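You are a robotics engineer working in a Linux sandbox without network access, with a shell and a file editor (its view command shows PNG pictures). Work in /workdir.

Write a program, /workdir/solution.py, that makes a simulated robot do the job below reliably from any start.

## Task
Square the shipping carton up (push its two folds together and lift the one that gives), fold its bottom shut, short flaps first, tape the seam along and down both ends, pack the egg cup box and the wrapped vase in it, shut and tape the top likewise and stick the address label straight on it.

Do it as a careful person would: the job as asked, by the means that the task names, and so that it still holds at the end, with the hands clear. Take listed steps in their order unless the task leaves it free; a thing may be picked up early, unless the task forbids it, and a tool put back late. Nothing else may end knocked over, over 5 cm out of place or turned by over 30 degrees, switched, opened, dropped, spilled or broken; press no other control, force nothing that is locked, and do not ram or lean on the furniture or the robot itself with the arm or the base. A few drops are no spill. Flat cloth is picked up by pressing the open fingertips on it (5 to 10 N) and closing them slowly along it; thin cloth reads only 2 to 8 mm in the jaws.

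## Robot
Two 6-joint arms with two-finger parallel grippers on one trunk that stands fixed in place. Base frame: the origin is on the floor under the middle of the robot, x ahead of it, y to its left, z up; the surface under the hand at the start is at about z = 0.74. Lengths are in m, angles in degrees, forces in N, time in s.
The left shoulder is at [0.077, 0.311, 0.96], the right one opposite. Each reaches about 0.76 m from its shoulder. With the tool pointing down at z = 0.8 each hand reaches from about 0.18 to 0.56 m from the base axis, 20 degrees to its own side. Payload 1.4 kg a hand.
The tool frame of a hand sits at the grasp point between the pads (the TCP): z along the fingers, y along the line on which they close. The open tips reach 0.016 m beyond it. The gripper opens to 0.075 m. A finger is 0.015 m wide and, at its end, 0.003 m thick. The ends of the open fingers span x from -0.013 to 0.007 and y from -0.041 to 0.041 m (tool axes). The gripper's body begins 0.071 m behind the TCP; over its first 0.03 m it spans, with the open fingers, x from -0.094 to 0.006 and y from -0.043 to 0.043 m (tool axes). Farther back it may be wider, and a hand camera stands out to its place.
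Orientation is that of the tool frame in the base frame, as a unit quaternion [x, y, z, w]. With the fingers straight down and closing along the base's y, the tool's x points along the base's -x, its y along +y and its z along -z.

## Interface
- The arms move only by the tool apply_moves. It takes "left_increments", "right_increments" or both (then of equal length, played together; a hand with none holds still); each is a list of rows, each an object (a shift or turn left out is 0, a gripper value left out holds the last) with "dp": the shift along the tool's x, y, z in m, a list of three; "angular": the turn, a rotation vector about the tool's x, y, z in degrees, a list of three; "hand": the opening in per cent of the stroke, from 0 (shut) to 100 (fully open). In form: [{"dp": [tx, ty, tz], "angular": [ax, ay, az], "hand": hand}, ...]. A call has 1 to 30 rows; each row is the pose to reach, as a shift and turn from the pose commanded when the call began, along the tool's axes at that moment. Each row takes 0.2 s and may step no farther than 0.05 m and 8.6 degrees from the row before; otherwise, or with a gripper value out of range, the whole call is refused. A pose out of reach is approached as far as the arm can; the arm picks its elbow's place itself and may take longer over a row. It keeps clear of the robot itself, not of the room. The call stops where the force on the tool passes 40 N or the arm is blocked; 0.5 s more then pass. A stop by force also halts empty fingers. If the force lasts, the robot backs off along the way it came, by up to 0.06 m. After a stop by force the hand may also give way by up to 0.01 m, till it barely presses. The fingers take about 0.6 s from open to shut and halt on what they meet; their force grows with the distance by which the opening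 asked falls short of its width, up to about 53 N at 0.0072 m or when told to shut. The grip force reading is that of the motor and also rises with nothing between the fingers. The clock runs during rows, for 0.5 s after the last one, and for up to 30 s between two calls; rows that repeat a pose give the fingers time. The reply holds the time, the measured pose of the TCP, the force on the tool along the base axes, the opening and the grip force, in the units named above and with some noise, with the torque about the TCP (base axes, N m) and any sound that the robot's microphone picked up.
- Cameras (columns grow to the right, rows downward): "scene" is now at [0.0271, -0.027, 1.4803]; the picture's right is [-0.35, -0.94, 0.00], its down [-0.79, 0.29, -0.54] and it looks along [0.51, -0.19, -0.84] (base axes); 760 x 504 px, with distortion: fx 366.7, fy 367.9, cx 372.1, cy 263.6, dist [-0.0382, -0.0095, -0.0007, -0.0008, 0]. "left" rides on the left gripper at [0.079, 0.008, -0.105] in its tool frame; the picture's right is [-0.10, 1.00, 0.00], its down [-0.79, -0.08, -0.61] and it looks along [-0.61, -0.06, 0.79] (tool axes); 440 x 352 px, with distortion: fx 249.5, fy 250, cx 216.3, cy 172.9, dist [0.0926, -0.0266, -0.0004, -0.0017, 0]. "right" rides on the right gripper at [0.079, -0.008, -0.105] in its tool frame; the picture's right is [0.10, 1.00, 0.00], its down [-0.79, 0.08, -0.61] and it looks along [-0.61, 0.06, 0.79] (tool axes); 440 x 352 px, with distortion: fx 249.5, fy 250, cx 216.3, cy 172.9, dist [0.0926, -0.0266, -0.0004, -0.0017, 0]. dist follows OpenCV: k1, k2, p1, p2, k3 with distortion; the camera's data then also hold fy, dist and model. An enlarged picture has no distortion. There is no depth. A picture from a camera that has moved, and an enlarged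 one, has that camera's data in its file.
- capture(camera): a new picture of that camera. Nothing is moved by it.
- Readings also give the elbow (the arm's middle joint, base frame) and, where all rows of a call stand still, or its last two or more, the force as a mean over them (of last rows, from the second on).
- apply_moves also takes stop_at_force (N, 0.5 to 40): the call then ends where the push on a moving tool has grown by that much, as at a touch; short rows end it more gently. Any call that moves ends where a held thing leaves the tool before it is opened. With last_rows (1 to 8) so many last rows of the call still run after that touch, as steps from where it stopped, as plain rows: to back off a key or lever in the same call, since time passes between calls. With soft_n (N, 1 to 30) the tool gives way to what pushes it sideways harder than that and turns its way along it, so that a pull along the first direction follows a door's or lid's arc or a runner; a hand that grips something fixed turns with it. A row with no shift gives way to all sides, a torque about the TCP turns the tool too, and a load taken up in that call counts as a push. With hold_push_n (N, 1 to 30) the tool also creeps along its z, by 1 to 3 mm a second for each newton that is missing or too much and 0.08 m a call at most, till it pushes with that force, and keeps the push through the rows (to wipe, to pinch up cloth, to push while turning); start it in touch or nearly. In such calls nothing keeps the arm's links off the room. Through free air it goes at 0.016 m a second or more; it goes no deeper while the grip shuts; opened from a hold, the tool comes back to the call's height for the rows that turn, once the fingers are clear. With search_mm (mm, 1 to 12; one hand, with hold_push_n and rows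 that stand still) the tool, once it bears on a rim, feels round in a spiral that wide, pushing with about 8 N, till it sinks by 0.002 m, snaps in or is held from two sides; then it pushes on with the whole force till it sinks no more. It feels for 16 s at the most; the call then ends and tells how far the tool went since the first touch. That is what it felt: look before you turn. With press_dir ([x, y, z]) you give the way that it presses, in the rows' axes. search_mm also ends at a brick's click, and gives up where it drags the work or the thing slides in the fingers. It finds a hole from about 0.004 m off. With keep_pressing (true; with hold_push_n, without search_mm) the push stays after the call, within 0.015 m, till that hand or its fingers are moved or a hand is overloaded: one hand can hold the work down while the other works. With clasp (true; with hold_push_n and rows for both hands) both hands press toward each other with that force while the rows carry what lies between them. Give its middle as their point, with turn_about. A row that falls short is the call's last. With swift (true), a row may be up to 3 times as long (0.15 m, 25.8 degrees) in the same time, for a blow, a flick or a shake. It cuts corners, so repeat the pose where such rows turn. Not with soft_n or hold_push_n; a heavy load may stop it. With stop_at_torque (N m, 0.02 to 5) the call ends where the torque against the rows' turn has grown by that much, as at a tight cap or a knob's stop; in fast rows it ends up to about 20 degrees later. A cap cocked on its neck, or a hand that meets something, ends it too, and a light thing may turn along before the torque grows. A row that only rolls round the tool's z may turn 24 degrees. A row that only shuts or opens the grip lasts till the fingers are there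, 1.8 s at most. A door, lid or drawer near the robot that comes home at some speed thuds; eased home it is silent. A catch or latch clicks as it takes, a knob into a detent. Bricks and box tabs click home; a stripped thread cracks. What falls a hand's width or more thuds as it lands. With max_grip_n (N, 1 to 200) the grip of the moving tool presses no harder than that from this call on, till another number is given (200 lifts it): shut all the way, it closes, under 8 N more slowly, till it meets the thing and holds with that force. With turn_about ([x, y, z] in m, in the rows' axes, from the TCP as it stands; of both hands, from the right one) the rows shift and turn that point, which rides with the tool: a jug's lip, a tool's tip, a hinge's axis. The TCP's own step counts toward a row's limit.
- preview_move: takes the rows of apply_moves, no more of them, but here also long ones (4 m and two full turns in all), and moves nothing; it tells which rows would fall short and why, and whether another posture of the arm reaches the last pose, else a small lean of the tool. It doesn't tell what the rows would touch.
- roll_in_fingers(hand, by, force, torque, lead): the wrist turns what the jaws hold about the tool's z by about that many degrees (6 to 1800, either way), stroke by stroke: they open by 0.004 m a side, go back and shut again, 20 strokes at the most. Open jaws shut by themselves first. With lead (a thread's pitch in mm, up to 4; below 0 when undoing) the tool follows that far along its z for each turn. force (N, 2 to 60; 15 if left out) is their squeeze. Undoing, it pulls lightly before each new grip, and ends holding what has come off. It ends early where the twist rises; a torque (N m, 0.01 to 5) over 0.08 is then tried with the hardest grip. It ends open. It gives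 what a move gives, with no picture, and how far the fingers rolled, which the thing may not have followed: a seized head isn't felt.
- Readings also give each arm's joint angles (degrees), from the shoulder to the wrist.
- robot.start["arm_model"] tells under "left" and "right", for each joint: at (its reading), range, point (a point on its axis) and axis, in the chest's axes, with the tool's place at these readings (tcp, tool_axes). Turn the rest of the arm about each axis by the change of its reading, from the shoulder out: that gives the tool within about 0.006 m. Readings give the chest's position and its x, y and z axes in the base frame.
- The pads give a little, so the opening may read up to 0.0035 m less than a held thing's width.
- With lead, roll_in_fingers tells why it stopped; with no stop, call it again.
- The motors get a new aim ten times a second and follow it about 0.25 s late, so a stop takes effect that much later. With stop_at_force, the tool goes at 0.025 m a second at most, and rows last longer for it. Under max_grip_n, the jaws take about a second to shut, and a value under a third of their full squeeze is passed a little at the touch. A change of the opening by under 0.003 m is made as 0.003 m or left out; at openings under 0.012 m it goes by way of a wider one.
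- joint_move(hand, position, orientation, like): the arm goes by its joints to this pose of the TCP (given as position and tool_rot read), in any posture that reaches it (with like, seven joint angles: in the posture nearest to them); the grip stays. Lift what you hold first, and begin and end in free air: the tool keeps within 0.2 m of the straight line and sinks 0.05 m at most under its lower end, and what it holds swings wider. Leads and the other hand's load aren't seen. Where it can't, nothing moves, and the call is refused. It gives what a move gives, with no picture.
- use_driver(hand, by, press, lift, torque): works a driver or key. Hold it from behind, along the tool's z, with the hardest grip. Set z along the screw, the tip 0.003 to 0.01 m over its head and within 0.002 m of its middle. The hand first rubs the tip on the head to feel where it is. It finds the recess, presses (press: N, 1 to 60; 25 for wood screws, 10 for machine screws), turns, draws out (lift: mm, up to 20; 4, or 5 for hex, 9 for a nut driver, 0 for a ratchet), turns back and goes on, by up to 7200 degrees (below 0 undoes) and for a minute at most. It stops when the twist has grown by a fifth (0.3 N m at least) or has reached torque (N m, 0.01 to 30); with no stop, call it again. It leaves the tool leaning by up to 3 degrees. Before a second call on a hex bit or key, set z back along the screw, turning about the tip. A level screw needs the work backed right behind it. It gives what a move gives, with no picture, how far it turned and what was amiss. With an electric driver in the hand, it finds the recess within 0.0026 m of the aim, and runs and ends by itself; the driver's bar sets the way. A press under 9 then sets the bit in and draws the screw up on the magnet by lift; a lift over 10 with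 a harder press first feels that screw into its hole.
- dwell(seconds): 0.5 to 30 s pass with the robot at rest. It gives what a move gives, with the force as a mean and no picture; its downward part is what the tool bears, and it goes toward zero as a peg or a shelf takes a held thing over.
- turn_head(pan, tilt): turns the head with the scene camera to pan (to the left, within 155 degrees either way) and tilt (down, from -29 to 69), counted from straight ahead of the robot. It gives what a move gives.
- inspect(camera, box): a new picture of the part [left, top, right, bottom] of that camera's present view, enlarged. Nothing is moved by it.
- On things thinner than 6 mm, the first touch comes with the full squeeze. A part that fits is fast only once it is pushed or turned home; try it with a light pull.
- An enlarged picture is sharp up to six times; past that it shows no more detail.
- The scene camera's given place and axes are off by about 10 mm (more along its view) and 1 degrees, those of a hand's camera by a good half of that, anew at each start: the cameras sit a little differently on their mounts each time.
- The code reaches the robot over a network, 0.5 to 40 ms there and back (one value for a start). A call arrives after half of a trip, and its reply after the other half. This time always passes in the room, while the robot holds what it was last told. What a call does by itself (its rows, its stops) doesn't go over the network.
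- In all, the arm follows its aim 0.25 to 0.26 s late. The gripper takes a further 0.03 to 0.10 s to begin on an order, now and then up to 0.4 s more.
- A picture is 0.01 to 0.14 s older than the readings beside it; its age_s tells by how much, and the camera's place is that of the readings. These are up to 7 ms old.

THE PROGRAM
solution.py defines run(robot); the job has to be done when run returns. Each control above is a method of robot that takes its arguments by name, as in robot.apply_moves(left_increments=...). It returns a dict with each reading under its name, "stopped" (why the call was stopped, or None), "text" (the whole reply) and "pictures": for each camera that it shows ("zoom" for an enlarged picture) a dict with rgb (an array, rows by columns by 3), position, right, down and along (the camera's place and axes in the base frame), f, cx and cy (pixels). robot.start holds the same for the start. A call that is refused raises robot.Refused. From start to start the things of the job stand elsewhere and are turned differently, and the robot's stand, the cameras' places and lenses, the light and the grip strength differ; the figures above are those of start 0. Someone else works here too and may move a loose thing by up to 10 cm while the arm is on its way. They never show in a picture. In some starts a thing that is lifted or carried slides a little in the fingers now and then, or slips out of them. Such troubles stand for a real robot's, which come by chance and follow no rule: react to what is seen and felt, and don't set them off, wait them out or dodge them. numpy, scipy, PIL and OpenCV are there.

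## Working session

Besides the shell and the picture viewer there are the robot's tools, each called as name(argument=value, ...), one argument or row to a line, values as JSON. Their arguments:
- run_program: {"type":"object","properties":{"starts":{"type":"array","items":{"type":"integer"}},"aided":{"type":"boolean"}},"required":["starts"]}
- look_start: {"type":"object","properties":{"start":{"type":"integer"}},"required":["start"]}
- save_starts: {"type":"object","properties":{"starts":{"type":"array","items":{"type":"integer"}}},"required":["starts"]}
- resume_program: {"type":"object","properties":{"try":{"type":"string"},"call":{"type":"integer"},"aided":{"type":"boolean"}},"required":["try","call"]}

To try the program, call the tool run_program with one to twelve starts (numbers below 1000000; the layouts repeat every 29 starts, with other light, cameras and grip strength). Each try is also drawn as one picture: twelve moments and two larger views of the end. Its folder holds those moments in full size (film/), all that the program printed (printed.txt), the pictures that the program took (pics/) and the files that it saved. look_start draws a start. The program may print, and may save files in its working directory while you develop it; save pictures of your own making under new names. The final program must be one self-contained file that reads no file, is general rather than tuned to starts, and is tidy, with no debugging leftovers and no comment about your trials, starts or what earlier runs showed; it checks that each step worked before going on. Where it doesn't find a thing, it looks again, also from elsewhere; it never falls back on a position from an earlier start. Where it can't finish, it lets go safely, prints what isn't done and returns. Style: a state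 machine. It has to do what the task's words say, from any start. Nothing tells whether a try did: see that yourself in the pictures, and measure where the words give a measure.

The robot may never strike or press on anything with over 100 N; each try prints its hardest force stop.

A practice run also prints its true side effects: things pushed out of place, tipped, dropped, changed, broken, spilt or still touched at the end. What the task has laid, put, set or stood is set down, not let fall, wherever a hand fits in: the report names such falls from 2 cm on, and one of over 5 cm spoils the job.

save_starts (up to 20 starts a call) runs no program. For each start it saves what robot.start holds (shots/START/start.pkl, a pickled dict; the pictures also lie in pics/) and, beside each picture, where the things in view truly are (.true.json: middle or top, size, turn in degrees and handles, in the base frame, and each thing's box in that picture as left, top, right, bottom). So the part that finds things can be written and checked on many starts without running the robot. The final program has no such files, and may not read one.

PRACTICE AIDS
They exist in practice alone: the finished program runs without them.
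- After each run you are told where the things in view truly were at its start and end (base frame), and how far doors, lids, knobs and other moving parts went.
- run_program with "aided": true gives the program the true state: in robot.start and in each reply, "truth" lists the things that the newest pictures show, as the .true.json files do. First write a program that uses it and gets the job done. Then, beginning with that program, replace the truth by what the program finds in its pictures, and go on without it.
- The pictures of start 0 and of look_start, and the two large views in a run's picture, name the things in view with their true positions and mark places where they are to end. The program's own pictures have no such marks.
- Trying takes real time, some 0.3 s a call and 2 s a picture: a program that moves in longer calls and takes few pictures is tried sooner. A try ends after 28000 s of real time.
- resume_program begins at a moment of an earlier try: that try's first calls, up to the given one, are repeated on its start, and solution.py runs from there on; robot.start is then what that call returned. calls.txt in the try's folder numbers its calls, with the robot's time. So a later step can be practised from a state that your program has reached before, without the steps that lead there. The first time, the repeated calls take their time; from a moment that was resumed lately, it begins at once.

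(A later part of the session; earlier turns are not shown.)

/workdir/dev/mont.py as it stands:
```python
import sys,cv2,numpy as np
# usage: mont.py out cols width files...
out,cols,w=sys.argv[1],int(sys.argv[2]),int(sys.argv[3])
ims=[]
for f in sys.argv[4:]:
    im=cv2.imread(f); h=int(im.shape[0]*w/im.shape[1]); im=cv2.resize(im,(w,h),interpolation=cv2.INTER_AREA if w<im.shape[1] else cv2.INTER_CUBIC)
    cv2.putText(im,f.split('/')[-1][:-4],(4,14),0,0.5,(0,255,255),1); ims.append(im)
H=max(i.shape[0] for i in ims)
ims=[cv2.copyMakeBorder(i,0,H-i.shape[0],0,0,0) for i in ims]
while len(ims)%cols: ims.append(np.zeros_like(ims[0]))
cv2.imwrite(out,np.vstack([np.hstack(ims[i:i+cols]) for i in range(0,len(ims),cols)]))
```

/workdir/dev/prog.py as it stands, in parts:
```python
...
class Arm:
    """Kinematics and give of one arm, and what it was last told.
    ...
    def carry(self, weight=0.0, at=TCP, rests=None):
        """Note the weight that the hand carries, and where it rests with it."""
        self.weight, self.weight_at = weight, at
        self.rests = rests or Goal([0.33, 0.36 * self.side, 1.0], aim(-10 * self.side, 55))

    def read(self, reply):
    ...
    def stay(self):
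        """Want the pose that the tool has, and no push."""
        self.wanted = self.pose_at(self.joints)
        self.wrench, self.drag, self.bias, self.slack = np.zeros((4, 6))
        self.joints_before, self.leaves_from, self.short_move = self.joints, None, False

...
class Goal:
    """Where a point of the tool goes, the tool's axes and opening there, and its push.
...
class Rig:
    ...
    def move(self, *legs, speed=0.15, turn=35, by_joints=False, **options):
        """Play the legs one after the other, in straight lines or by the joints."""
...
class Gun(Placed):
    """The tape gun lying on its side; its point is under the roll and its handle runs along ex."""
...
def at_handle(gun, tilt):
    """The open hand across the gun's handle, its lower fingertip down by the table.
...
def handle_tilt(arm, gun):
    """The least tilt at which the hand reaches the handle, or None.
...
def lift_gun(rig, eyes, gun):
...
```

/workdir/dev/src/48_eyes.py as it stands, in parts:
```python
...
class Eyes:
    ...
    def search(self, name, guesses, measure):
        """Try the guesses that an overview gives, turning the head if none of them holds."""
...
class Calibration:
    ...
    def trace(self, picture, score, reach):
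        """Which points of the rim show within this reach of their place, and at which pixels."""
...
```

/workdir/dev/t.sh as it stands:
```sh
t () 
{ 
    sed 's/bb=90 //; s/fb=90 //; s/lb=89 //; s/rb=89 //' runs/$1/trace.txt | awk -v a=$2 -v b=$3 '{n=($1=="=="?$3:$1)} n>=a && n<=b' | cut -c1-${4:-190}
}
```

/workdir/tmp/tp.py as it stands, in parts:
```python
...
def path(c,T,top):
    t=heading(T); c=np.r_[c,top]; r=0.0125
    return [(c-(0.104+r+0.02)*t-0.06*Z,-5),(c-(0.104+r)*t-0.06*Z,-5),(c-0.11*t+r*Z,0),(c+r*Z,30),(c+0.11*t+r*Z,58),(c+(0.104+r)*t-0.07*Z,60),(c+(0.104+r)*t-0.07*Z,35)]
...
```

View /workdir/tmp/c.png

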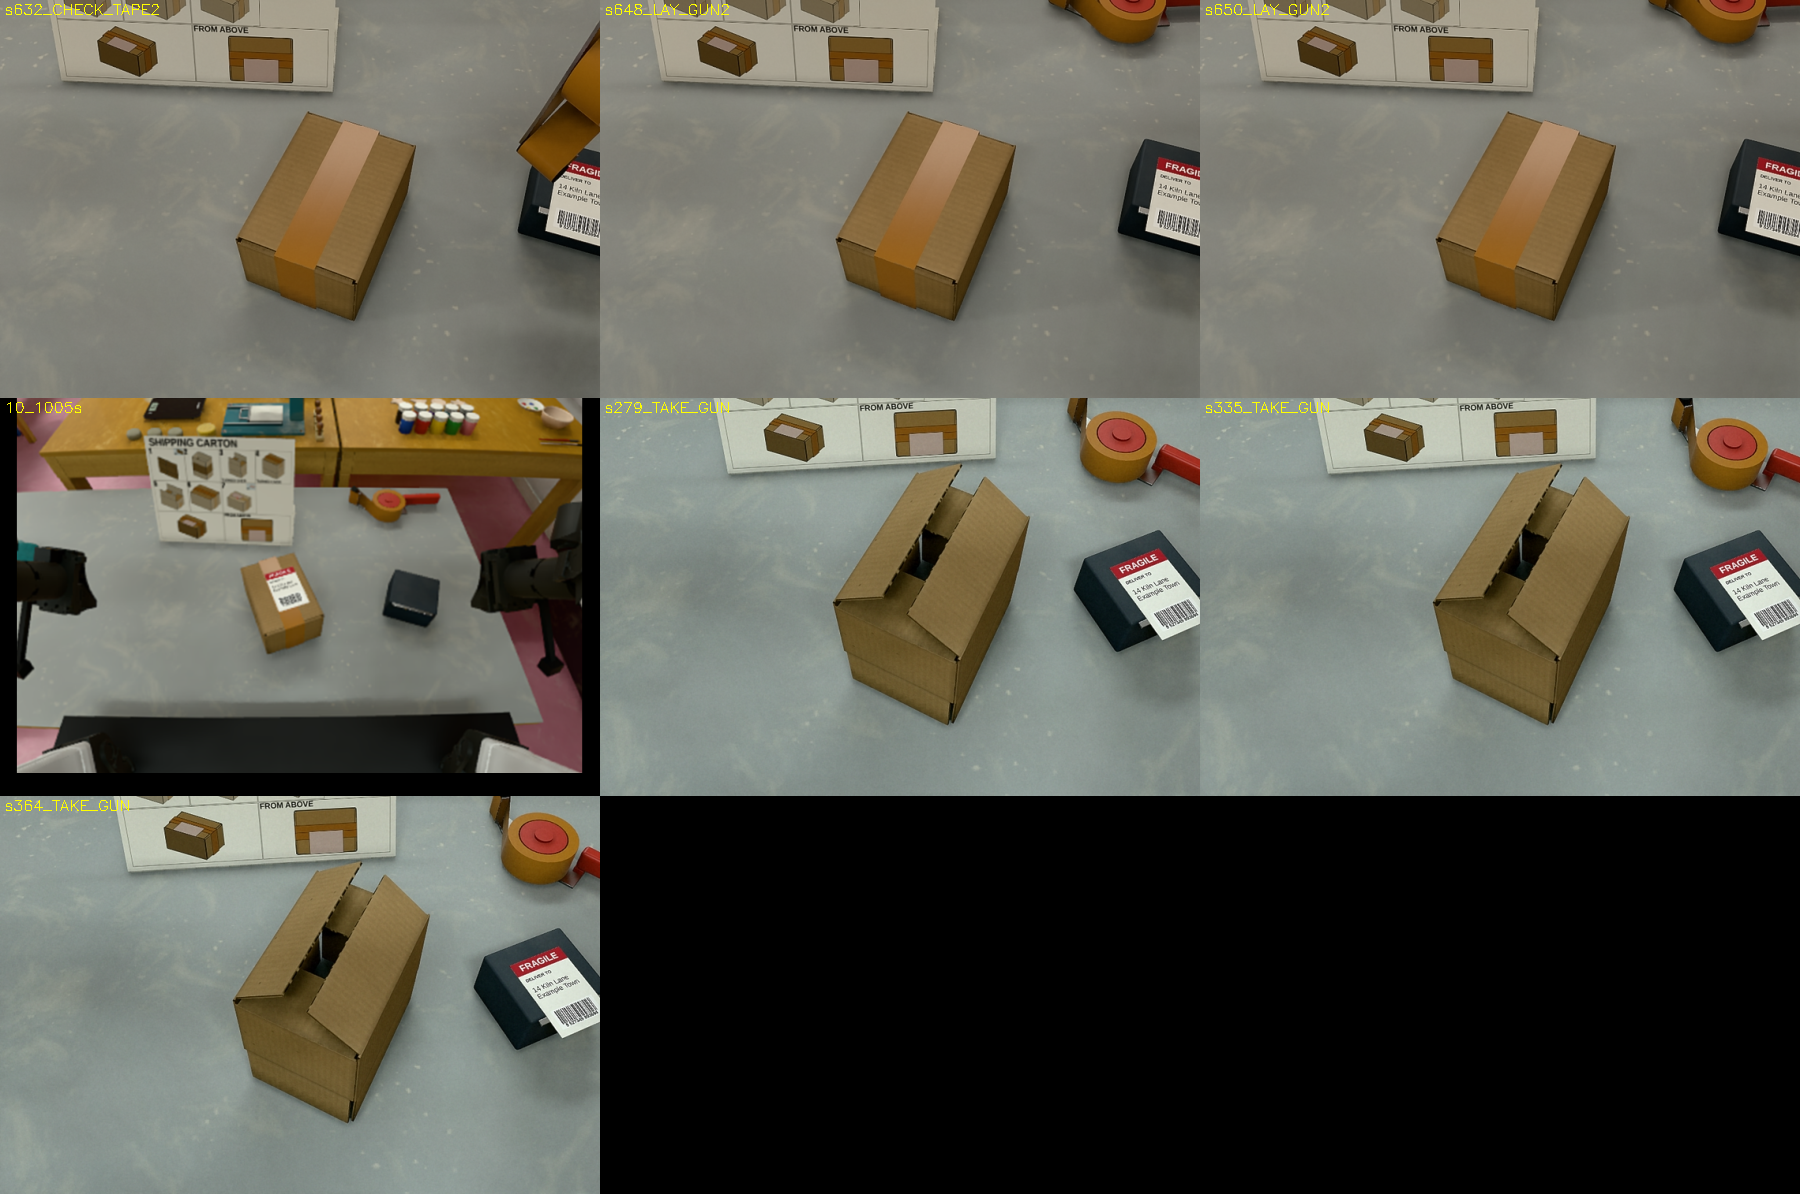

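```bash
cd /workdir && python3 - <<'E'
import sys; sys.path.insert(0,'dev')
from prog import *
a=Arm('right')
for g0 in (Gun(0.681,-0.246,-95),Gun(0.72,-0.28,-118)):
  for d in np.arange(-0.01,0.03,0.003):
    g=Gun(*(g0.point-d*g0.ey)[:2],g0.yaw); print(round(d*1000),handle_tilt(a,g),end=' | ')
  print()
E
. dev/t.sh; t 137_start1186 443 466 150; grep -n "leant" -r runs/137_start1177/printed.txt; t 137_start1177 449 460 150; cat dev/src/50_wares.py
```

```text
-10 None | -7 None | -4 35 | -1 34 | 2 34 | 5 33 | 8 32 | 11 31 | 14 31 | 17 31 | 20 31 | 23 31 | 26 31 | 29 31 | 
-10 33 | -7 32 | -4 32 | -1 31 | 2 31 | 5 31 | 8 31 | 11 31 | 14 31 | 17 31 | 20 31 | 23 31 | 26 31 | 29 31 | 
== PACK2 443
444 find_box ([0.431, 0.141], 14) skew 2 flaps [1.0, -0.0, -2.0, 0.0] err [-1.0, 2.0] -0.1 lw=87 front [0.451, 0.069, 0.795] -166/90
445 lay_in:1440 | l [0.431,0.178,1.0] d[0,0,1] r0 F[0,1,1] w17.9 ~thud
446 recover:2293 | l [0.431,0.178,1.001] d[0,0,1] r0 F[0,0,0] w3.5 | r [0.329,-0.36,1.002] d[0,0,0] r0 F[0,-1,-1] w0.0
447 recover:2298 | l [0.431,0.179,1.022] d[-1,1,2] r0 F[-3,1,-2] w0.0
448 recover:2298 | r [0.319,-0.363,1.039] d[2,-1,1] r1 F[1,2,-1] w0.0
449 recover:2298 | l [0.328,0.36,1.003] d[-2,0,3] r2 F[1,-1,0] w0.0 | r [0.328,-0.362,0.997] d[-2,-2,-3] r1 F[0,-1,0] w0.0
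== PACK2 453
454 find_box ([0.431, 0.141], 14) skew 2 flaps [1.0, -0.0, -2.0, 0.0] err [-1.0, 2.0] -0.2 lw=87 front [0.451, 0.069, 0.795] -166/90
455 lay_in:1440 | l [0.43,0.138,0.997] d[-1,-3,1] r2 F[-2,0,-2] w0.0
456 lay_in:1441 | l [0.43,0.141,0.997] d[-1,0,1] r1 F[-2,0,-1] w0.0
457 recover:2293 | l [0.43,0.14,0.997] d[-1,-1,0] r0 F[0,0,0] w0.0 | r [0.33,-0.362,0.997] d[0,0,0] r0 F[0,0,-1] w0.0
458 recover:2298 | l [0.427,0.14,1.037] d[2,0,1] r1 F[-2,1,-2] w0.0
459 recover:2298 | r [0.32,-0.363,1.035] d[2,0,2] r1 F[1,0,-2] w0.0
460 recover:2298 | l [0.325,0.359,1.002] d[-5,-1,2] r2 F[1,-1,0] w0.0 | r [0.328,-0.36,1.002] d[-2,0,2] r0 F[0,0,0] w0.0
== PACK2 462
== FETCH2 464
465 fetch:2530 | l [0.33,0.359,1.004] d[0,-1,4] r0 F[1,0,1] w0.0
466 find_box ([0.431, 0.141], 14) skew 2 flaps [1.0, -0.0, -2.0, 0.0] err [-1.0, 2.0] -0.2 lw=87 front [0.451, 0.069, 0.795] -166/90
2:  ! 458 the left forearm leant on something, up to 4 N
== PACK2 449
450 find_box ([0.432, 0.136], 20) skew 3 flaps [-0.0, -1.0, -1.0, -1.0] err [-2.0, 0.0] -0.5 lw=87 front [0.462, 0.07, 0.795] -159/90
451 lay_in:1440 | l [0.43,0.131,0.994] d[-2,-5,-3] r1 F[-2,2,-2] w53.6
452 lay_in:1441 | l [0.433,0.139,0.997] d[1,3,0] r1 F[-1,1,-2] w53.6
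453 lay_in:1444 | l [0.43,0.142,0.921] d[1,-1,-1] r0 F[0,0,-1] w53.6
454 lay_in:1444 | l [0.422,0.16,0.862] d[-2,1,0] r0 F[-3,1,-1] w53.6
455 lay_in:1444 | l [0.423,0.162,0.834] d[1,-1,2] r0 F[-2,-1,-1] w53.6
456 lay_in:1444 | l [0.423,0.166,0.807] d[2,-1,0] r1 F[0,-1,0] w53.5
457 lay_in:1444 | l [0.423,0.166,0.794] d[3,-1,4] r1 F[0,-1,0] w53.5
458 lay_in:1450 | l [0.424,0.164,0.794] d[2,1,4] r0 F[-2,1,0] w64.5
459 lay_in:1452 | l [0.421,0.166,0.827] d[-1,3,-5] r1 F[0,0,-1] w64.5
460 lay_in:1456 | l [0.432,0.139,0.97] d[1,2,-2] r1 F[3,0,1] w64.5
# ------------------------------------------------------------------------- skills: calibrating

def calibrate(rig, eyes, flat):
    """Show the flat carton to each camera and the fingertips to the head; True if all agrees."""
    sightings = Calibration(eyes, flat)
    sightings.add_carton(eyes.look(flat.centre, 0.65))
    for arm in rig.arms:
        for turn in (25, -35):
            yaw = yaw_of(flat.centre - arm.base) + turn * arm.side
            views = [Goal(at_height(flat.centre - back * heading(yaw), 0.99),
                          aim(yaw, atan2(0.35, back + 0.08) + 24), 0)
                     for back in (0.2, 0.26, 0.14, 0.32, 0.08, 0.38, 0.02)]
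            rig.fly({arm: arm.first_in_reach(views)})
            picture = eyes.picture(arm)
            sightings.add_carton(picture)
            sightings.add_tip(picture, arm)
        rig.rest(arm)
    for spots in ([(0.45, 0.13, 0.97), (0.45, -0.11, 0.97)], [(0.36, 0.14, 0.86), (0.34, -0.07, 0.87)],
                  [(0.57, 0.14, 0.86), (0.56, -0.06, 0.87)], [(0.42, 0.48, 0.86), (0.52, -0.3, 0.95)]):
        rig.fly({arm: Goal(spot, aim(yaw_of(spot - arm.base) - 45 * arm.side, 20, 90 * arm.side), at=TIP)
                 for arm, spot in zip(rig.arms, spots)})
        for arm in rig.arms:
            sightings.add_tip(eyes.look(arm.at(TIP), 0.2), arm)
    agreed = sightings.solve()
    rig.wait(0.5)
    for arm in rig.arms:
        arm.stay()
    rig.rest()
    return agreed


# ------------------------------------------------------------------------------ skills: the wares

class Grasp:
    """A grip across a ware: `along` from its middle, leaning back along it and tilted across it."""

    def __init__(self, ware, lean, tilt, along):
        self.ware, self.lean, self.tilt, self.along = ware, lean, tilt, along
        self.loose, self.firm = ware.size[1] + 0.014, abs(tilt) <= 20

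    def goal(self, centre, yaw, up=0.0, width=None, tilt=None, down=0):
        """The hand's goal for the ware at this place; the lower fingertip keeps off the table."""
        tilt = self.tilt if tilt is None else tilt
        lowest = 0.005 + ((width or self.loose) / 2 + 0.003) * abs(sin(tilt)) + 0.007 * sin(self.lean)
        up += max(-0.008, lowest - self.ware.size[2] / 2)
        return Goal(centre + self.along * heading(yaw) + up * Z,
                    rot(heading(yaw), tilt) @ aim(yaw, 90 - self.lean), width, -down * Z, TIP)


def plan_grasp(arm, item):
    """The most upright grasp of the item that the arm reaches, and the yaw of the hand."""
    choices = itertools.product(range(0, 46, 5), range(-44, 45, 4), (0, -0.02, 0.02))
    for choice in sorted(choices, key=lambda choice: choice[0] + 3 * abs(choice[1]) + 700 * abs(choice[2])):
        grasp = Grasp(item.ware, *choice)
        for yaw in sorted((item.yaw, item.yaw + 180), key=lambda yaw: abs(wrap(yaw))):
            goals = grasp.goal(item.centre, yaw), hover(grasp.goal(item.centre, yaw))
            if all(arm.room(goal.point, goal.axes, TIP) >= 4 for goal in goals):
                return grasp, yaw
    raise Trouble(f"the {item.ware.name} is out of reach")


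def hover(goal, width=OPEN):
    return Goal(goal.point + goal.axes @ (0.02, 0, -0.11), goal.axes, width, at=TIP)


def seek(rig, eyes, ware):
    """Find a ware with the head's camera, or else with that of the left hand."""
    arm = rig.left
    rig.aside(arm)
    try:
        return eyes.find_item(ware)
    except Trouble:
        for spot in np.array([(0.27, 0.6, 1), (0.42, 0.47, 1), (0.45, 0.27, 1), (0.38, 0.05, 1)]):
            rig.fly({arm: Goal(spot, aim(yaw_of(spot - arm.base), 70), OPEN)})
            seen = eyes.item_under(arm, Item(ware, *spot[:2], 0))
            if seen:
                return seen
        raise


def take_hold(rig, eyes, item):
    """Close the left hand on the item, after checking from above it that it still lies there."""
    arm = rig.left
    rig.relax()
    for _ in range(4):
        grasp, yaw = plan_grasp(arm, item)
        rig.fly({arm: hover(grasp.goal(item.centre, yaw))})
        rig.settle(arm)
        seen = eyes.item_under(arm, item)
        if not seen:
            seen = seek(rig, eyes, item.ware)
            rig.fly({arm: hover(grasp.goal(item.centre, yaw))})
        if norm(seen.point - item.point) < 0.015 and abs(wrap(seen.yaw - yaw, 180)) < 6:
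            break
        item = seen
    else:
        raise Trouble(f"the {item.ware.name} keeps moving")
    centre = (item.centre + seen.centre) / 2
    above = grasp.goal(centre, yaw, width=OPEN)
    above.point = above.point - 0.045 * above.axes[:, 2]
    rig.move({arm: above}, speed=0.1)
    rig.settle(arm)
    rig.track({arm: grasp.goal(centre, yaw, width=OPEN)}, speed=0.05)
    if arm.lag() @ arm.axes[:, 2] > 0.015:
        raise Trouble(f"the fingers landed on the {item.ware.name}")
    rig.move({arm: grasp.goal(centre, yaw, width=grasp.loose)})
    rig.settle(arm)
    rig.jaws(arm, 0, force=20 if grasp.firm else 6)
    check_held(arm, item.ware)
    return grasp


def lift(rig, grasp):
    arm = rig.left
    arm.carry(1)
    rig.move({arm: hover(Goal(arm.aimed(TIP), arm.wanted[1]), None)}, speed=0.1)
    check_held(arm, grasp.ware)


def draw_nearer(rig):
    """Slide what the left hand holds toward its shoulder and let go of it."""
    arm = rig.left
    way = unit((arm.base - arm.position) * (1, 1, 0))
    rig.track(*[{arm: Goal(arm.aimed() + far * way, push=0.7 * way - Z)} for far in (0.03, 0.06, 0.09)],
              speed=0.05, bearing=True)
    rig.jaws(arm, OPEN)
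    rig.relax()
    rig.move({arm: hover(Goal(arm.aimed(TIP), arm.wanted[1]))}, speed=0.1)


def check_held(arm, ware):
    if not ware.size[2] - 0.008 < arm.width < OPEN - 0.004:
        raise Trouble(f"the {ware.name} is not in the hand")


def set_down(rig, grasp, place):
    """Lay the held ware on the table as `place` lies."""
    arm = rig.left

    def over(up, **more):
        return {arm: grasp.goal(place.centre, place.yaw, up, tilt=grasp.tilt / 2, **more)}

    rig.fly(over(0.09))
    check_held(arm, grasp.ware)
    rig.track(over(0.025), speed=0.1)
    arm.carry()
    rig.track(over(0, down=1), speed=0.04)
    rig.jaws(arm, OPEN)
    rig.move({arm: hover(over(0)[arm])}, speed=0.1)


def lay_in(rig, grasp, box, side):
    """Lay the held ware on the carton's floor, along the long wall on this side.

    The hand comes upright on the way down: only so does it fit between the short flaps.  By the
    left wall it stops a little higher, to keep the wrist off their edges.
    """
    arm, (_, width, high) = rig.left, grasp.ware.size

    def over(up, forward=0):
        part = np.clip((0.2 - up) / 0.12, 0, 1)
        across = side * part * (0.06 - width / 2 - 0.15 * max(up - 0.025, 0))
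        return {arm: Goal(box.at(0, across, 0.019 + high / 2 + up),
                          rot(box.ex, 11 * side * part) @ aim(box.yaw, 74 + 18 * part + forward))}

    rig.fly({arm: Goal([0.38, 0.38, 1.0], aim(box.yaw, 74))}, over(0.215))
    rig.settle(arm)
    check_held(arm, grasp.ware)
    for up in (0.14, 0.08, 0.05, 0.025, 0.008 * (side > 0)):
        rig.track(over(up), speed=0.08 if up > 0.06 else 0.04)
        if arm.lag()[2] < -0.012:
            break
    if arm.position[2] > TABLE + 0.1:
        raise Trouble(f"the {grasp.ware.name} does not go down into the carton")
    arm.carry()
    rig.move({arm: Goal(arm.aimed() - 0.004 * side * box.ey, width=arm.width + 0.011)}, max_grip_n=200)
    for forward in (0, 5, 8):
        rig.move(over(0.05, forward), speed=0.05)
        if arm.lag()[2] < 0.009:
            break
        rig.move(over(up, forward), speed=0.05)
    rig.move(over(0.08), over(0.14), over(0.19), speed=0.1)
```

```bash
cd /workdir && python3 - <<'E'
import sys
sys.path.insert(0,'dev'); from ed import sub
sub('30','''            arm.stay()
            if arm.width < 0.012:
                arm.carry()
        with contextlib.suppress(Trouble):
            self.move({arm: Goal() for arm in self.arms})
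''','''            arm.stay()
        with contextlib.suppress(Trouble):
            self.move({arm: Goal() for arm in self.arms})
        for arm in self.arms:
            if arm.width < 0.012:
                arm.carry()
''')
sub('70','''def lift_gun(rig, eyes, gun):
    arm, goal = rig.right, at_handle(gun, handle_tilt(rig.right, gun))
''','''def lift_gun(rig, eyes, gun):
    """Take the gun by its handle; if that does not turn flat, set it down nearer, where less tilt will do."""
    arm, tilt = rig.right, handle_tilt(rig.right, gun)
    goal = at_handle(gun, tilt)
''')
sub('70','''        rig.go(arm, start + 0.004 * Z, speed=0.04)
''','''        rig.go(arm, start + 0.004 * Z - 0.004 * (tilt - 31) * gun.ey, speed=0.04)
''')
E
. dev/t.sh; t 137_start1188 455 488 130; t 137_start1179 471 497 130; cat > tmp/falls.py <<'E'
import sys,re,glob; sys.path.insert(0,'/workdir/dev')
for d in sorted(glob.glob('/workdir/runs/13[347]_*')):
    L=open(d+'/trace.txt').read().split('\n'); o=[]
    for i,l in enumerate(L[1:],1):
        if 'lay_in' in l and 'lay_in' in L[i-1]:
            w0,w1=(float(re.search(r'w([\d.]+)',x.split('F[')[1])[1]) for x in (L[i-1],l))
            if w1>w0+6:
                z=float(re.search(r'l \[[^,]*,[^,]*,([^\]]*)',L[i-1])[1])
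                j=max(k for k in range(i) if 'take_hold' in L[k]); z0=float(re.search(r'l \[[^,]*,[^,]*,([^\]]*)',L[j])[1])
                o.append(f'w{w0:.0f} z{z:.3f} grip{z0:.3f} fall{(z-z0-0.007)*1000:.0f}')
    print(d[14:],o)
E
python3 tmp/falls.py
```

```text
== FETCH2 456
457 fetch:2530 | l [0.327,0.361,1.004] d[-3,1,4] r2 F[1,-1,2] w64.4
458 find_box ([0.437, 0.134], 23) skew 3 flaps [-1.0, 1.0, -3.0, 1.0] err [-1.0, 1.0] 0.3 lw=87 front [0.469, 0.068, 0.795] -157/9
461 take_hold:1361 | l [0.291,0.57,0.863] d[-4,-1,-1] r0 F[-2,-1,-1] w74.9
462 take_hold:1362 | l [0.294,0.573,0.884] d[-1,1,4] r1 F[-3,-2,0] w74.9
463 take_hold:1362 | l [0.297,0.574,0.882] d[2,2,2] r1 F[0,0,0] w74.9
464 take_hold:1362 | l [0.296,0.572,0.879] d[1,0,-1] r0 F[1,1,1] w74.9
465 item_under ([0.312, 0.583], 40) wrapped vase err [-7.0, 3.0] -0.8
466 take_hold:1375 | l [0.308,0.579,0.794] d[-3,-4,-5] r1 F[-1,-1,1] w74.9
467 take_hold:1376 | l [0.312,0.583,0.811] d[1,-1,-4] r0 F[0,1,0] w74.9
468 take_hold:1376 | l [0.312,0.583,0.814] d[0,0,-1] r0 F[0,-1,-1] w74.9
469 take_hold:1377 | l [0.314,0.588,0.759] d[2,4,5] r1 F[-1,0,-1] w74.9
470 take_hold:1380 | l [0.314,0.588,0.759] d[3,5,5] r1 F[0,0,0] w60.1
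471 take_hold:1381 | l [0.312,0.583,0.77] d[1,0,0] r0 F[-1,-1,0] w60.1
472 take_hold:1382 | l [0.312,0.582,0.768] d[0,-2,-2] r0 F[0,-1,2] w46.1
473 lift:1390 | l [0.298,0.569,0.86] d[2,-2,-4] r1 F[1,0,-2] w46.1
== PACK2 475
476 find_box ([0.437, 0.134], 23) skew 2 flaps [-1.0, 1.0, -3.0, 1.0] err [-1.0, 1.0] 0.4 lw=87 front [0.469, 0.068, 0.795] -157/9
477 lay_in:1440 | l [0.435,0.13,0.993] d[-3,-5,-3] r1 F[-3,1,-3] w46.1
478 lay_in:1441 | l [0.437,0.135,0.995] d[0,1,-1] r1 F[1,-1,-2] w46.1
479 lay_in:1444 | l [0.437,0.142,0.924] d[4,-1,3] r2 F[0,0,-1] w46.1
480 lay_in:1444 | l [0.425,0.162,0.862] d[-1,1,1] r0 F[-2,2,-2] w46.1
481 lay_in:1444 | l [0.427,0.162,0.833] d[3,-3,2] r1 F[-1,0,-1] w46.1
482 lay_in:1444 | l [0.425,0.167,0.807] d[2,-1,1] r0 F[0,-1,-1] w46.1
483 lay_in:1444 | l [0.424,0.168,0.796] d[1,-1,7] r0 F[0,0,3] w46.1
484 lay_in:1450 | l [0.424,0.166,0.794] d[-1,1,5] r0 F[-4,1,1] w56.9
485 lay_in:1452 | l [0.422,0.167,0.825] d[-2,2,-6] r1 F[0,0,-2] w56.9
486 lay_in:1456 | l [0.438,0.138,0.967] d[1,2,-4] r1 F[0,0,-1] w56.9
== FETCH2 488
== PACK2 471
472 find_box ([0.441, 0.14], 14) skew 3 flaps [0.0, 2.0, -0.0, -1.0] err [5.0, -1.0] -1.1 lw=87 front [0.458, 0.072, 0.795] -165/9
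473 lay_in:1440 | l [0.436,0.138,0.995] d[-5,-3,-2] r1 F[-3,1,-2] w53.6
474 lay_in:1441 | l [0.441,0.141,0.997] d[0,1,0] r0 F[-3,1,-3] w53.6
475 lay_in:1444 | l [0.442,0.146,0.921] d[3,-2,-1] r1 F[-2,1,0] w53.6
476 lay_in:1444 | l [0.434,0.165,0.862] d[-1,0,0] r0 F[-3,1,-2] w53.6
477 lay_in:1444 | l [0.453,0.17,0.849] d[20,1,17] r6 F[3,0,9] w53.6
478 recover:2293 | l [0.455,0.17,0.851] d[2,1,2] r1 F[0,-1,2] w53.6 | r [0.324,-0.36,0.997] d[0,0,0] r0 F[2,0,1] w0.0
479 recover:2298 | l [0.449,0.172,0.863] d[-4,2,-6] r1 F[0,0,-1] w53.6
480 recover:2298 | r [0.312,-0.363,1.034] d[0,-1,0] r1 F[0,0,-1] w0.0
481 recover:2298 | l [0.453,0.171,0.933] d[-1,1,-6] r0 F[-2,0,-2] w53.6
482 recover:2298 | l [0.327,0.358,1.001] d[-3,-2,1] r0 F[1,0,-1] w53.6 | r [0.33,-0.36,0.999] d[0,0,-1] r1 F[-1,-1,0] w0.0
== PACK2 484
485 find_box ([0.445, 0.149], 13) skew 3 flaps [1.0, 1.0, -0.0, -3.0] err [6.0, 0.0] -1.0 lw=87 front [0.459, 0.08, 0.795] -166/90
486 lay_in:1440 | l [0.442,0.149,0.994] d[-2,0,-3] r1 F[-2,1,-3] w53.6
487 lay_in:1441 | l [0.443,0.149,0.995] d[-2,0,-2] r1 F[-2,1,-3] w53.6
488 lay_in:1444 | l [0.446,0.154,0.924] d[3,-2,2] r1 F[0,0,-1] w53.6
489 lay_in:1444 | l [0.437,0.173,0.862] d[-3,1,0] r0 F[-2,1,-3] w53.6
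490 lay_in:1444 | l [0.439,0.175,0.835] d[1,-2,3] r1 F[-1,0,0] w53.6
491 lay_in:1444 | l [0.438,0.179,0.808] d[1,-2,1] r0 F[-1,-1,0] w53.6
492 lay_in:1444 | l [0.438,0.181,0.791] d[1,1,1] r0 F[-1,-1,1] w53.6
493 lay_in:1450 | l [0.439,0.18,0.791] d[1,3,1] r1 F[-4,1,1] w64.4
494 lay_in:1452 | l [0.438,0.18,0.826] d[0,3,-6] r1 F[-1,0,-1] w64.4
495 lay_in:1456 | l [0.448,0.153,0.971] d[4,4,-1] r1 F[1,0,0] w64.4
== FETCH2 497
133_start1017 ['w46 z0.782 grip0.769 fall6', 'w53 z0.791 grip0.771 fall13']
133_start1160 ['w46 z0.784 grip0.770 fall7', 'w54 z0.793 grip0.771 fall15']
133_start1166 ['w46 z0.781 grip0.768 fall6', 'w53 z0.792 grip0.770 fall15']
133_start1167 ['w46 z0.781 grip0.769 fall5', 'w53 z0.792 grip0.771 fall14']
133_start1169 ['w46 z0.784 grip0.772 fall5', 'w53 z0.793 grip0.773 fall13']
133_start1170 ['w46 z0.783 grip0.768 fall8', 'w53 z0.791 grip0.771 fall13']
133_start1172 ['w46 z0.783 grip0.771 fall5', 'w53 z0.792 grip0.769 fall16']
133_start1173 ['w46 z0.781 grip0.767 fall7', 'w53 z0.793 grip0.772 fall14']
134_start1174 ['w46 z0.781 grip0.769 fall5', 'w53 z0.790 grip0.771 fall12']
134_start1175 ['w46 z0.786 grip0.770 fall9', 'w53 z0.792 grip0.771 fall14']
134_start1176 ['w46 z0.783 grip0.771 fall5', 'w53 z0.795 grip0.771 fall17']
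134_start1177 ['w46 z0.782 grip0.770 fall5', 'w53 z0.793 grip0.772 fall14']
134_start1178 ['w46 z0.782 grip0.771 fall4', 'w53 z0.792 grip0.772 fall13']
134_start1180 []
134_start1181 ['w46 z0.785 grip0.768 fall10', 'w54 z0.793 grip0.771 fall15']
134_start1184 ['w46 z0.782 grip0.770 fall5', 'w53 z0.792 grip0.770 fall15']
134_start1185 ['w46 z0.782 grip0.769 fall6', 'w54 z0.794 grip0.771 fall16']
134_start1186 ['w46 z0.782 grip0.769 fall6', 'w53 z0.792 grip0.772 fall13']
134_start1187 ['w46 z0.781 grip0.768 fall6', 'w53 z0.792 grip0.770 fall15']
134_start1188 []
137_start1161 ['w46 z0.783 grip0.771 fall5', 'w53 z0.792 grip0.769 fall16']
137_start1162 ['w46 z0.783 grip0.770 fall6', 'w53 z0.791 grip0.770 fall14']
137_start1163 ['w54 z0.783 grip0.771 fall5', 'w46 z0.792 grip0.768 fall17']
137_start1164 ['w46 z0.781 grip0.768 fall6', 'w53 z0.792 grip0.769 fall16']
137_start1175 ['w46 z0.781 grip0.770 fall4', 'w54 z0.794 grip0.769 fall18']
137_start1177 ['w46 z0.785 grip0.770 fall8', 'w54 z0.794 grip0.771 fall16']
137_start1179 ['w46 z0.781 grip0.769 fall5', 'w54 z0.791 grip0.770 fall14']
137_start1180 ['w46 z0.780 grip0.769 fall4', 'w53 z0.791 grip0.769 fall15']
137_start1182 ['w46 z0.783 grip0.771 fall5', 'w53 z0.792 grip0.772 fall13']
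137_start1183 ['w53 z0.784 grip0.770 fall7', 'w46 z0.792 grip0.767 fall18']
137_start1186 ['w46 z0.784 grip0.770 fall7', 'w53 z0.792 grip0.771 fall14']
137_start1188 ['w53 z0.783 grip0.771 fall5', 'w46 z0.796 grip0.768 fall21']
```

```bash
cd /workdir && grep -n "Ware" -A3 dev/src/45_things.py | head -50; grep -n "def shows_inside" -A16 dev/src/48_eyes.py; . dev/t.sh; t 137_start1164 620 642 130;  t 137_start1183 753 768 130; t 137_start1188 65 100 130
```

```text
84:Ware = collections.namedtuple("Ware", "name colour size chamfer")
85:EGG_BOX = Ware("egg cup box", PINK, (0.1, 0.054, 0.046), 0.0)
86:VASE = Ware("wrapped vase", MINT, (0.125, 0.046, 0.044), 0.007)
87-
88-
89-class Item(Placed):
201:    def shows_inside(self, ware, box):
202-        """Whether this ware is seen in the shade of the open carton."""
203-        picture, mouth = self.look_in(box)
204-        area = (mouth & self.shaded(picture, ware)).sum() / picture.scale(box.at(up=0.05)) ** 2
205-        return area > 0.07 * ware.size[0] * ware.size[1]
206-
207-    def tape_depth(self, box):
208-        """How far down the carton's near end the tape reaches."""
209-        depths, edge = np.arange(0.014, 0.062, 0.002), box.at(-LONG / 2 - 0.002, 0, box.high)
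210-        picture = self.look(edge - 0.04 * Z, 0.3)
211-        left, middle, right = picture.sample(picture.saturation, np.array(
212-            [[[edge + (across + step) * box.ey - depth * Z for step in np.linspace(-0.01, 0.01, 9)]
213-              for depth in depths] for across in (0.046, 0, -0.046)])).mean(2)
214-        return min(depths[middle - (left + right) / 2 < 0.1], default=depths[-1])
215-
216-    @staticmethod
217-    def paper(picture, point):
== TAPE_DOWN2 620
621 down_the_end:2102 | l [0.474,0.002,0.853] d[-7,1,0] r3 F[-1,2,14] w0.0 | r [0.341,0.028,0.817] d[-2,-12,-8] r3 F[-6,4,-4] w21.
622 roll:2009 | r [0.344,0.035,0.821] d[1,-5,1] r1 F[-6,1,-3] w21.9
623 roll:2009 | r [0.346,0.04,0.815] d[3,0,7] r1 F[-6,-1,-2] w21.9
624 roll:2009 | r [0.346,0.041,0.797] d[4,1,4] r1 F[-6,2,-2] w21.9 ~rip
625 roll:2009 | r [0.346,0.039,0.788] d[3,-1,2] r1 F[-6,1,-2] w21.9 ~snap, rip
== CUT_TAPE2 627
628 cut:2112 | l [0.475,0.002,0.853] d[-7,2,0] r2 F[-1,2,14] w0.0 | r [0.346,0.043,0.788] d[1,4,0] r1 F[-5,3,-6] w21.9
629 roll:2009 | r [0.346,0.042,0.79] d[0,3,2] r1 F[-4,2,-5] w21.9
630 roll:2009 | r [0.345,0.041,0.79] d[-1,2,3] r1 F[-5,2,-6] w21.9 ~snap, rip, snap, rip, snap, rip
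== CHECK_TAPE2 632
633 lift_off:2124 | l [0.477,0.002,0.853] d[-5,2,0] r2 F[-4,2,14] w0.0 | r [0.307,0.052,0.792] d[-2,-5,-8] r1 F[0,0,-4] w21.9
634 unhold:2039 | l [0.484,0.007,0.91] d[6,-4,5] r2 F[0,0,0] w0.0
635 lift_off:2127 | l [0.481,0.164,0.946] d[3,3,1] r1 F[1,0,-1] w0.0
636 lift_off:2128 | l [0.33,0.36,1.003] d[0,0,3] r1 F[1,1,1] w0.0
637 lift_off:2130 | r [0.304,0.055,0.916] d[-4,-1,-5] r1 F[0,-1,-4] w21.9 ~snap
638 lift_off:2131 | r [0.458,-0.271,1.14] d[-2,-1,-10] r2 F[-1,0,-4] w21.9
639 find_box ([0.441, -0.003], -24) skew -1 flaps [87.0, 86.0, 84.0, 85.0] err [-2.0, 1.0] -1.1 bt=90 ft=90 lt=90 lw=89 rt=90 fron
640 tape_depth False 0.06
== LAY_GUN2 642
== TAPE_DOWN2 753
754 down_the_end:2102 | l [0.476,-0.002,0.853] d[-7,3,0] r2 F[0,2,15] w0.0 | r [0.337,0.031,0.821] d[-1,-9,-8] r2 F[-6,2,-3] w21.8
755 roll:2009 | r [0.341,0.036,0.823] d[2,-4,0] r1 F[-6,1,-3] w21.8
756 roll:2009 | r [0.342,0.04,0.815] d[3,-1,4] r1 F[-6,1,-2] w21.8
757 roll:2009 | r [0.342,0.041,0.801] d[4,1,4] r1 F[-6,1,-3] w21.8 ~rip
758 roll:2009 | r [0.341,0.039,0.791] d[2,-2,2] r1 F[-6,0,-2] w21.8 ~snap, rip
== CUT_TAPE2 760
761 cut:2112 | l [0.476,-0.003,0.853] d[-7,3,0] r2 F[-1,1,15] w0.0 | r [0.342,0.042,0.79] d[1,3,0] r1 F[-4,3,-6] w21.8
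762 roll:2009 | r [0.341,0.041,0.793] d[0,2,2] r1 F[-4,4,-6] w21.8 ~snap, rip
== CHECK_TAPE2 764
765 lift_off:2124 | l [0.477,-0.002,0.854] d[-5,3,1] r2 F[-2,2,14] w0.0 | r [0.301,0.055,0.795] d[-3,-3,-8] r1 F[1,0,-4] w21.8
766 unhold:2039 | l [0.486,0.002,0.91] d[7,-3,5] r2 F[0,0,0] w0.0
767 lift_off:2127 | l [0.481,0.156,0.941] d[1,1,-4] r1 F[1,-1,-1] w0.0
768 lift_off:2128 | l [0.331,0.359,1.003] d[1,-1,3] r1 F[1,0,1] w0.0
== CLEAR 65
66 seek:1343 | l [0.209,0.559,1.006] d[-1,-1,6] r1 F[0,0,2] w74.9
68 find_item ([0.567, 0.191], 66) egg cup box err [-2.0, 0.0] 0.6
69 take_hold:1361 | l [0.55,0.153,0.863] d[-1,-3,3] r1 F[-5,0,0] w74.9
70 take_hold:1362 | l [0.549,0.153,0.875] d[-1,0,0] r0 F[-4,1,-1] w74.9
71 item_under ([0.569, 0.192], 66) egg cup box err [-0.0, 1.0] 0.7
72 take_hold:1375 | l [0.563,0.188,0.796] d[-2,4,-3] r1 F[0,0,0] w74.9
73 take_hold:1376 | l [0.565,0.182,0.812] d[1,0,-3] r0 F[2,-1,-1] w74.9
74 take_hold:1376 | l [0.559,0.182,0.807] d[-4,1,-8] r1 F[4,0,0] w74.9
75 take_hold:1376 | l [0.568,0.181,0.82] d[5,-1,5] r1 F[3,-1,-1] w74.9
76 take_hold:1377 | l [0.57,0.189,0.761] d[3,-3,6] r1 F[0,0,0] w74.9
77 take_hold:1380 | l [0.571,0.189,0.76] d[3,-2,5] r1 F[-1,0,1] w68.0
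78 take_hold:1381 | l [0.566,0.189,0.77] d[-1,0,0] r0 F[-1,0,1] w68.0
79 take_hold:1382 | l [0.565,0.19,0.769] d[-2,1,-2] r0 F[-2,-1,2] w53.3
80 lift:1390 | l [0.553,0.158,0.866] d[0,0,0] r0 F[3,0,0] w24.8
81 recover:2293 | l [0.554,0.155,0.889] d[3,-1,7] r1 F[-1,1,0] w0.7 | r [0.21,-0.562,1.0] d[0,0,0] r0 F[0,1,0] w0.0
82 recover:2298 | r [0.206,-0.553,1.037] d[2,-1,0] r1 F[1,0,-2] w0.0
83 recover:2298 | l [0.329,0.36,1.003] d[-1,0,3] r2 F[1,1,1] w0.7 | r [0.329,-0.36,1.002] d[-1,0,2] r1 F[2,0,1] w0.0
== CLEAR 87
88 set_down:1417 | l [0.422,0.492,0.844] d[2,2,-1] r2 F[-2,-1,-1] w0.7
89 recover:2293 | l [0.42,0.49,0.86] d[0,0,1] r1 F[2,1,-1] w0.7 | r [0.33,-0.36,1.002] d[0,0,0] r0 F[0,0,0] w0.0
90 recover:2298 | l [0.416,0.487,0.897] d[0,0,-2] r1 F[-1,0,-1] w0.7
91 recover:2298 | r [0.32,-0.361,1.04] d[2,0,2] r1 F[0,1,0] w0.0
92 recover:2298 | l [0.414,0.485,0.984] d[1,0,-5] r1 F[-1,-1,0] w0.7
93 recover:2298 | l [0.327,0.359,1.002] d[-3,-1,2] r1 F[1,1,1] w0.7 | r [0.331,-0.36,0.999] d[1,0,-1] r1 F[0,-1,0] w0.0
== CLEAR 95
96 seek:1343 | l [0.209,0.558,0.997] d[-1,-2,-3] r1 F[-1,-1,-1] w0.7
98 find_item ([0.556, 0.175], 65) egg cup box err [-2.0, -0.0] 0.4
100 take_hold:1361 | l [0.564,0.192,0.865] d[-1,0,0] r0 F[-5,1,-1] w74.9
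```

```bash
cd /workdir && python3 dev/mont.py tmp/c.png 4 450 runs/137_*/s*_end.png runs/137_start1183/s7*_CHECK_TAPE2.png runs/137_start1164/s*_CHECK_TAPE2.png; . dev/t.sh; t 137_start1188 100 125 130; t 137_start1163 61 82 130; t 137_start1180 519 545 130
```

```text
100 take_hold:1361 | l [0.564,0.192,0.865] d[-1,0,0] r0 F[-5,1,-1] w74.9
101 item_under ([0.559, 0.176], 65) egg cup box err [1.0, 1.0] -0.4
102 take_hold:1375 | l [0.554,0.178,0.794] d[-4,2,-6] r1 F[-1,0,0] w74.9
103 take_hold:1376 | l [0.56,0.175,0.815] d[2,0,-1] r0 F[-1,1,-1] w74.9
104 take_hold:1377 | l [0.561,0.176,0.784] d[3,1,29] r2 F[-1,0,12] w74.5
105 recover:2293 | l [0.56,0.176,0.803] d[0,0,3] r0 F[-1,0,5] w74.5 | r [0.331,-0.36,0.997] d[0,0,0] r0 F[0,-1,0] w0.0
106 recover:2298 | l [0.56,0.176,0.803] d[0,0,3] r1 F[0,0,4] w74.5
107 recover:2298 | l [0.56,0.175,0.834] d[1,1,-5] r1 F[0,1,-1] w74.9
108 recover:2298 | r [0.321,-0.362,1.035] d[1,0,2] r1 F[0,2,-1] w0.0
109 recover:2298 | l [0.328,0.36,1.002] d[-2,0,2] r1 F[0,0,2] w74.9 | r [0.33,-0.36,1.001] d[0,0,1] r1 F[0,0,1] w0.0
== CLEAR 111
112 seek:1343 | l [0.208,0.558,0.994] d[-2,-2,-6] r1 F[-2,-2,-2] w74.9
114 find_item ([0.628, 0.206], 67) egg cup box err [-3.0, -1.0] -0.4
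115 take_hold:1361 | l [0.613,0.231,0.865] d[-2,-3,2] r1 F[-4,1,0] w74.9
116 take_hold:1362 | l [0.613,0.234,0.879] d[0,-1,0] r0 F[-4,1,0] w74.9
117 item_under ([0.632, 0.212], 67) egg cup box err [1.0, 5.0] -0.3
118 take_hold:1375 | l [0.622,0.216,0.801] d[0,3,2] r1 F[-1,-1,1] w74.9
119 take_hold:1376 | l [0.62,0.216,0.814] d[1,2,0] r1 F[1,1,1] w74.9
120 take_hold:1377 | l [0.629,0.21,0.752] d[-1,1,-3] r1 F[-4,0,0] w74.9
121 take_hold:1380 | l [0.632,0.209,0.753] d[1,-1,-2] r0 F[-3,1,0] w67.7
122 take_hold:1382 | l [0.63,0.21,0.77] d[3,-1,0] r1 F[-1,1,2] w58.7
123 lift:1390 | l [0.617,0.235,0.851] d[0,-2,-12] r1 F[-1,0,-1] w54.4
124 set_down:1417 | l [0.414,0.488,0.837] d[-6,-2,-8] r3 F[3,1,0] w53.3
125 set_down:1419 | l [0.424,0.492,0.784] d[4,2,4] r2 F[0,0,0] w53.3
== CLEAR 61
62 seek:1343 | l [0.21,0.562,1.01] d[0,2,10] r2 F[0,0,1] w74.8
64 find_item ([0.611, 0.068], 132) egg cup box err [1.0, 0.0] 0.2
65 take_hold:1361 | l [0.559,0.119,0.839] d[-4,-3,-2] r0 F[-2,0,-1] w74.8
66 take_hold:1362 | l [0.557,0.127,0.855] d[0,-1,1] r0 F[-3,0,0] w74.8
67 item_under ([0.61, 0.073], 132) egg cup box err [0.0, 5.0] 0.1
68 take_hold:1375 | l [0.599,0.09,0.795] d[3,3,1] r0 F[-4,0,-1] w74.8
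69 take_hold:1376 | l [0.592,0.096,0.808] d[2,3,0] r0 F[2,-1,0] w74.8
70 take_hold:1376 | l [0.586,0.092,0.801] d[-4,-1,-7] r1 F[2,-1,-1] w74.8
71 take_hold:1376 | l [0.591,0.093,0.808] d[1,0,0] r0 F[0,-1,-1] w74.8
72 take_hold:1377 | l [0.614,0.071,0.779] d[4,0,24] r2 F[-4,1,0] w74.8
73 recover:2293 | l [0.608,0.078,0.793] d[0,1,0] r0 F[-1,0,0] w74.8 | r [0.209,-0.56,1.001] d[1,0,0] r0 F[0,0,-1] w0.0
74 recover:2298 | l [0.608,0.078,0.793] d[0,1,0] r0 F[0,0,0] w74.8
75 recover:2298 | l [0.601,0.085,0.826] d[0,1,-4] r0 F[4,-2,0] w74.8
76 recover:2298 | r [0.205,-0.551,1.039] d[2,-1,1] r1 F[0,-1,-2] w0.0
77 recover:2298 | l [0.329,0.362,1.004] d[-1,2,4] r1 F[0,1,1] w74.8 | r [0.329,-0.361,1.002] d[-1,-1,2] r1 F[0,0,1] w0.0
== CLEAR 79
80 seek:1343 | l [0.208,0.56,0.996] d[-2,0,-4] r1 F[0,-1,-1] w74.8
82 find_item ([0.611, 0.068], 133) egg cup box err [1.0, 0.0] 0.6
== FETCH2 519
520 fetch:2530 | l [0.328,0.36,1.0] d[-2,0,0] r1 F[1,1,-1] w56.8
521 find_box ([0.424, 0.136], 10) skew 2 flaps [2.0, -0.0, -1.0, -1.0] err [-2.0, -1.0] 0.3 lw=87 front [0.442, 0.067, 0.795] -170
524 take_hold:1361 | l [0.298,0.566,0.862] d[0,-1,-3] r1 F[-2,-1,-1] w74.8
525 take_hold:1362 | l [0.296,0.567,0.881] d[-1,0,0] r1 F[0,-1,-1] w74.8
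526 item_under ([0.312, 0.58], 40) egg cup box err [-9.0, 0.0] 0.2
527 take_hold:1375 | l [0.31,0.581,0.803] d[-3,1,3] r1 F[0,-1,0] w74.8
528 take_hold:1376 | l [0.313,0.584,0.818] d[1,4,2] r1 F[0,0,1] w74.8
529 take_hold:1376 | l [0.313,0.58,0.814] d[0,0,-2] r0 F[0,-1,1] w74.8
530 take_hold:1377 | l [0.315,0.581,0.757] d[2,1,2] r1 F[0,0,1] w74.8
531 take_hold:1380 | l [0.316,0.582,0.757] d[3,2,2] r1 F[0,1,1] w67.9
532 take_hold:1381 | l [0.313,0.58,0.771] d[0,0,0] r0 F[0,1,0] w67.9
533 take_hold:1382 | l [0.312,0.579,0.769] d[0,-1,-2] r0 F[-1,0,1] w0.0
534 recover:2293 | l [0.313,0.579,0.77] d[0,0,0] r0 F[0,0,1] w0.0 | r [0.327,-0.362,0.997] d[0,0,0] r0 F[1,0,1] w0.0
535 recover:2298 | l [0.313,0.58,0.806] d[0,0,-4] r0 F[1,0,-1] w0.0
536 recover:2298 | r [0.318,-0.364,1.035] d[3,-1,2] r1 F[0,1,-1] w0.0
537 recover:2298 | l [0.314,0.579,0.895] d[1,0,-5] r1 F[1,-1,0] w0.0
538 recover:2298 | l [0.32,0.585,0.992] d[8,6,2] r2 F[-1,-2,-1] w0.0
539 recover:2298 | l [0.326,0.358,1.001] d[-4,-2,1] r1 F[0,0,1] w0.0 | r [0.33,-0.361,0.997] d[0,-1,-3] r1 F[-1,-1,1] w0.0
== FETCH2 541
542 fetch:2530 | l [0.33,0.36,1.002] d[0,0,2] r0 F[0,0,2] w0.0
543 find_box ([0.424, 0.135], 10) skew 3 flaps [2.0, -0.0, -0.0, -1.0] err [-2.0, -2.0] 0.2 lw=87 front [0.442, 0.067, 0.795] -170
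```

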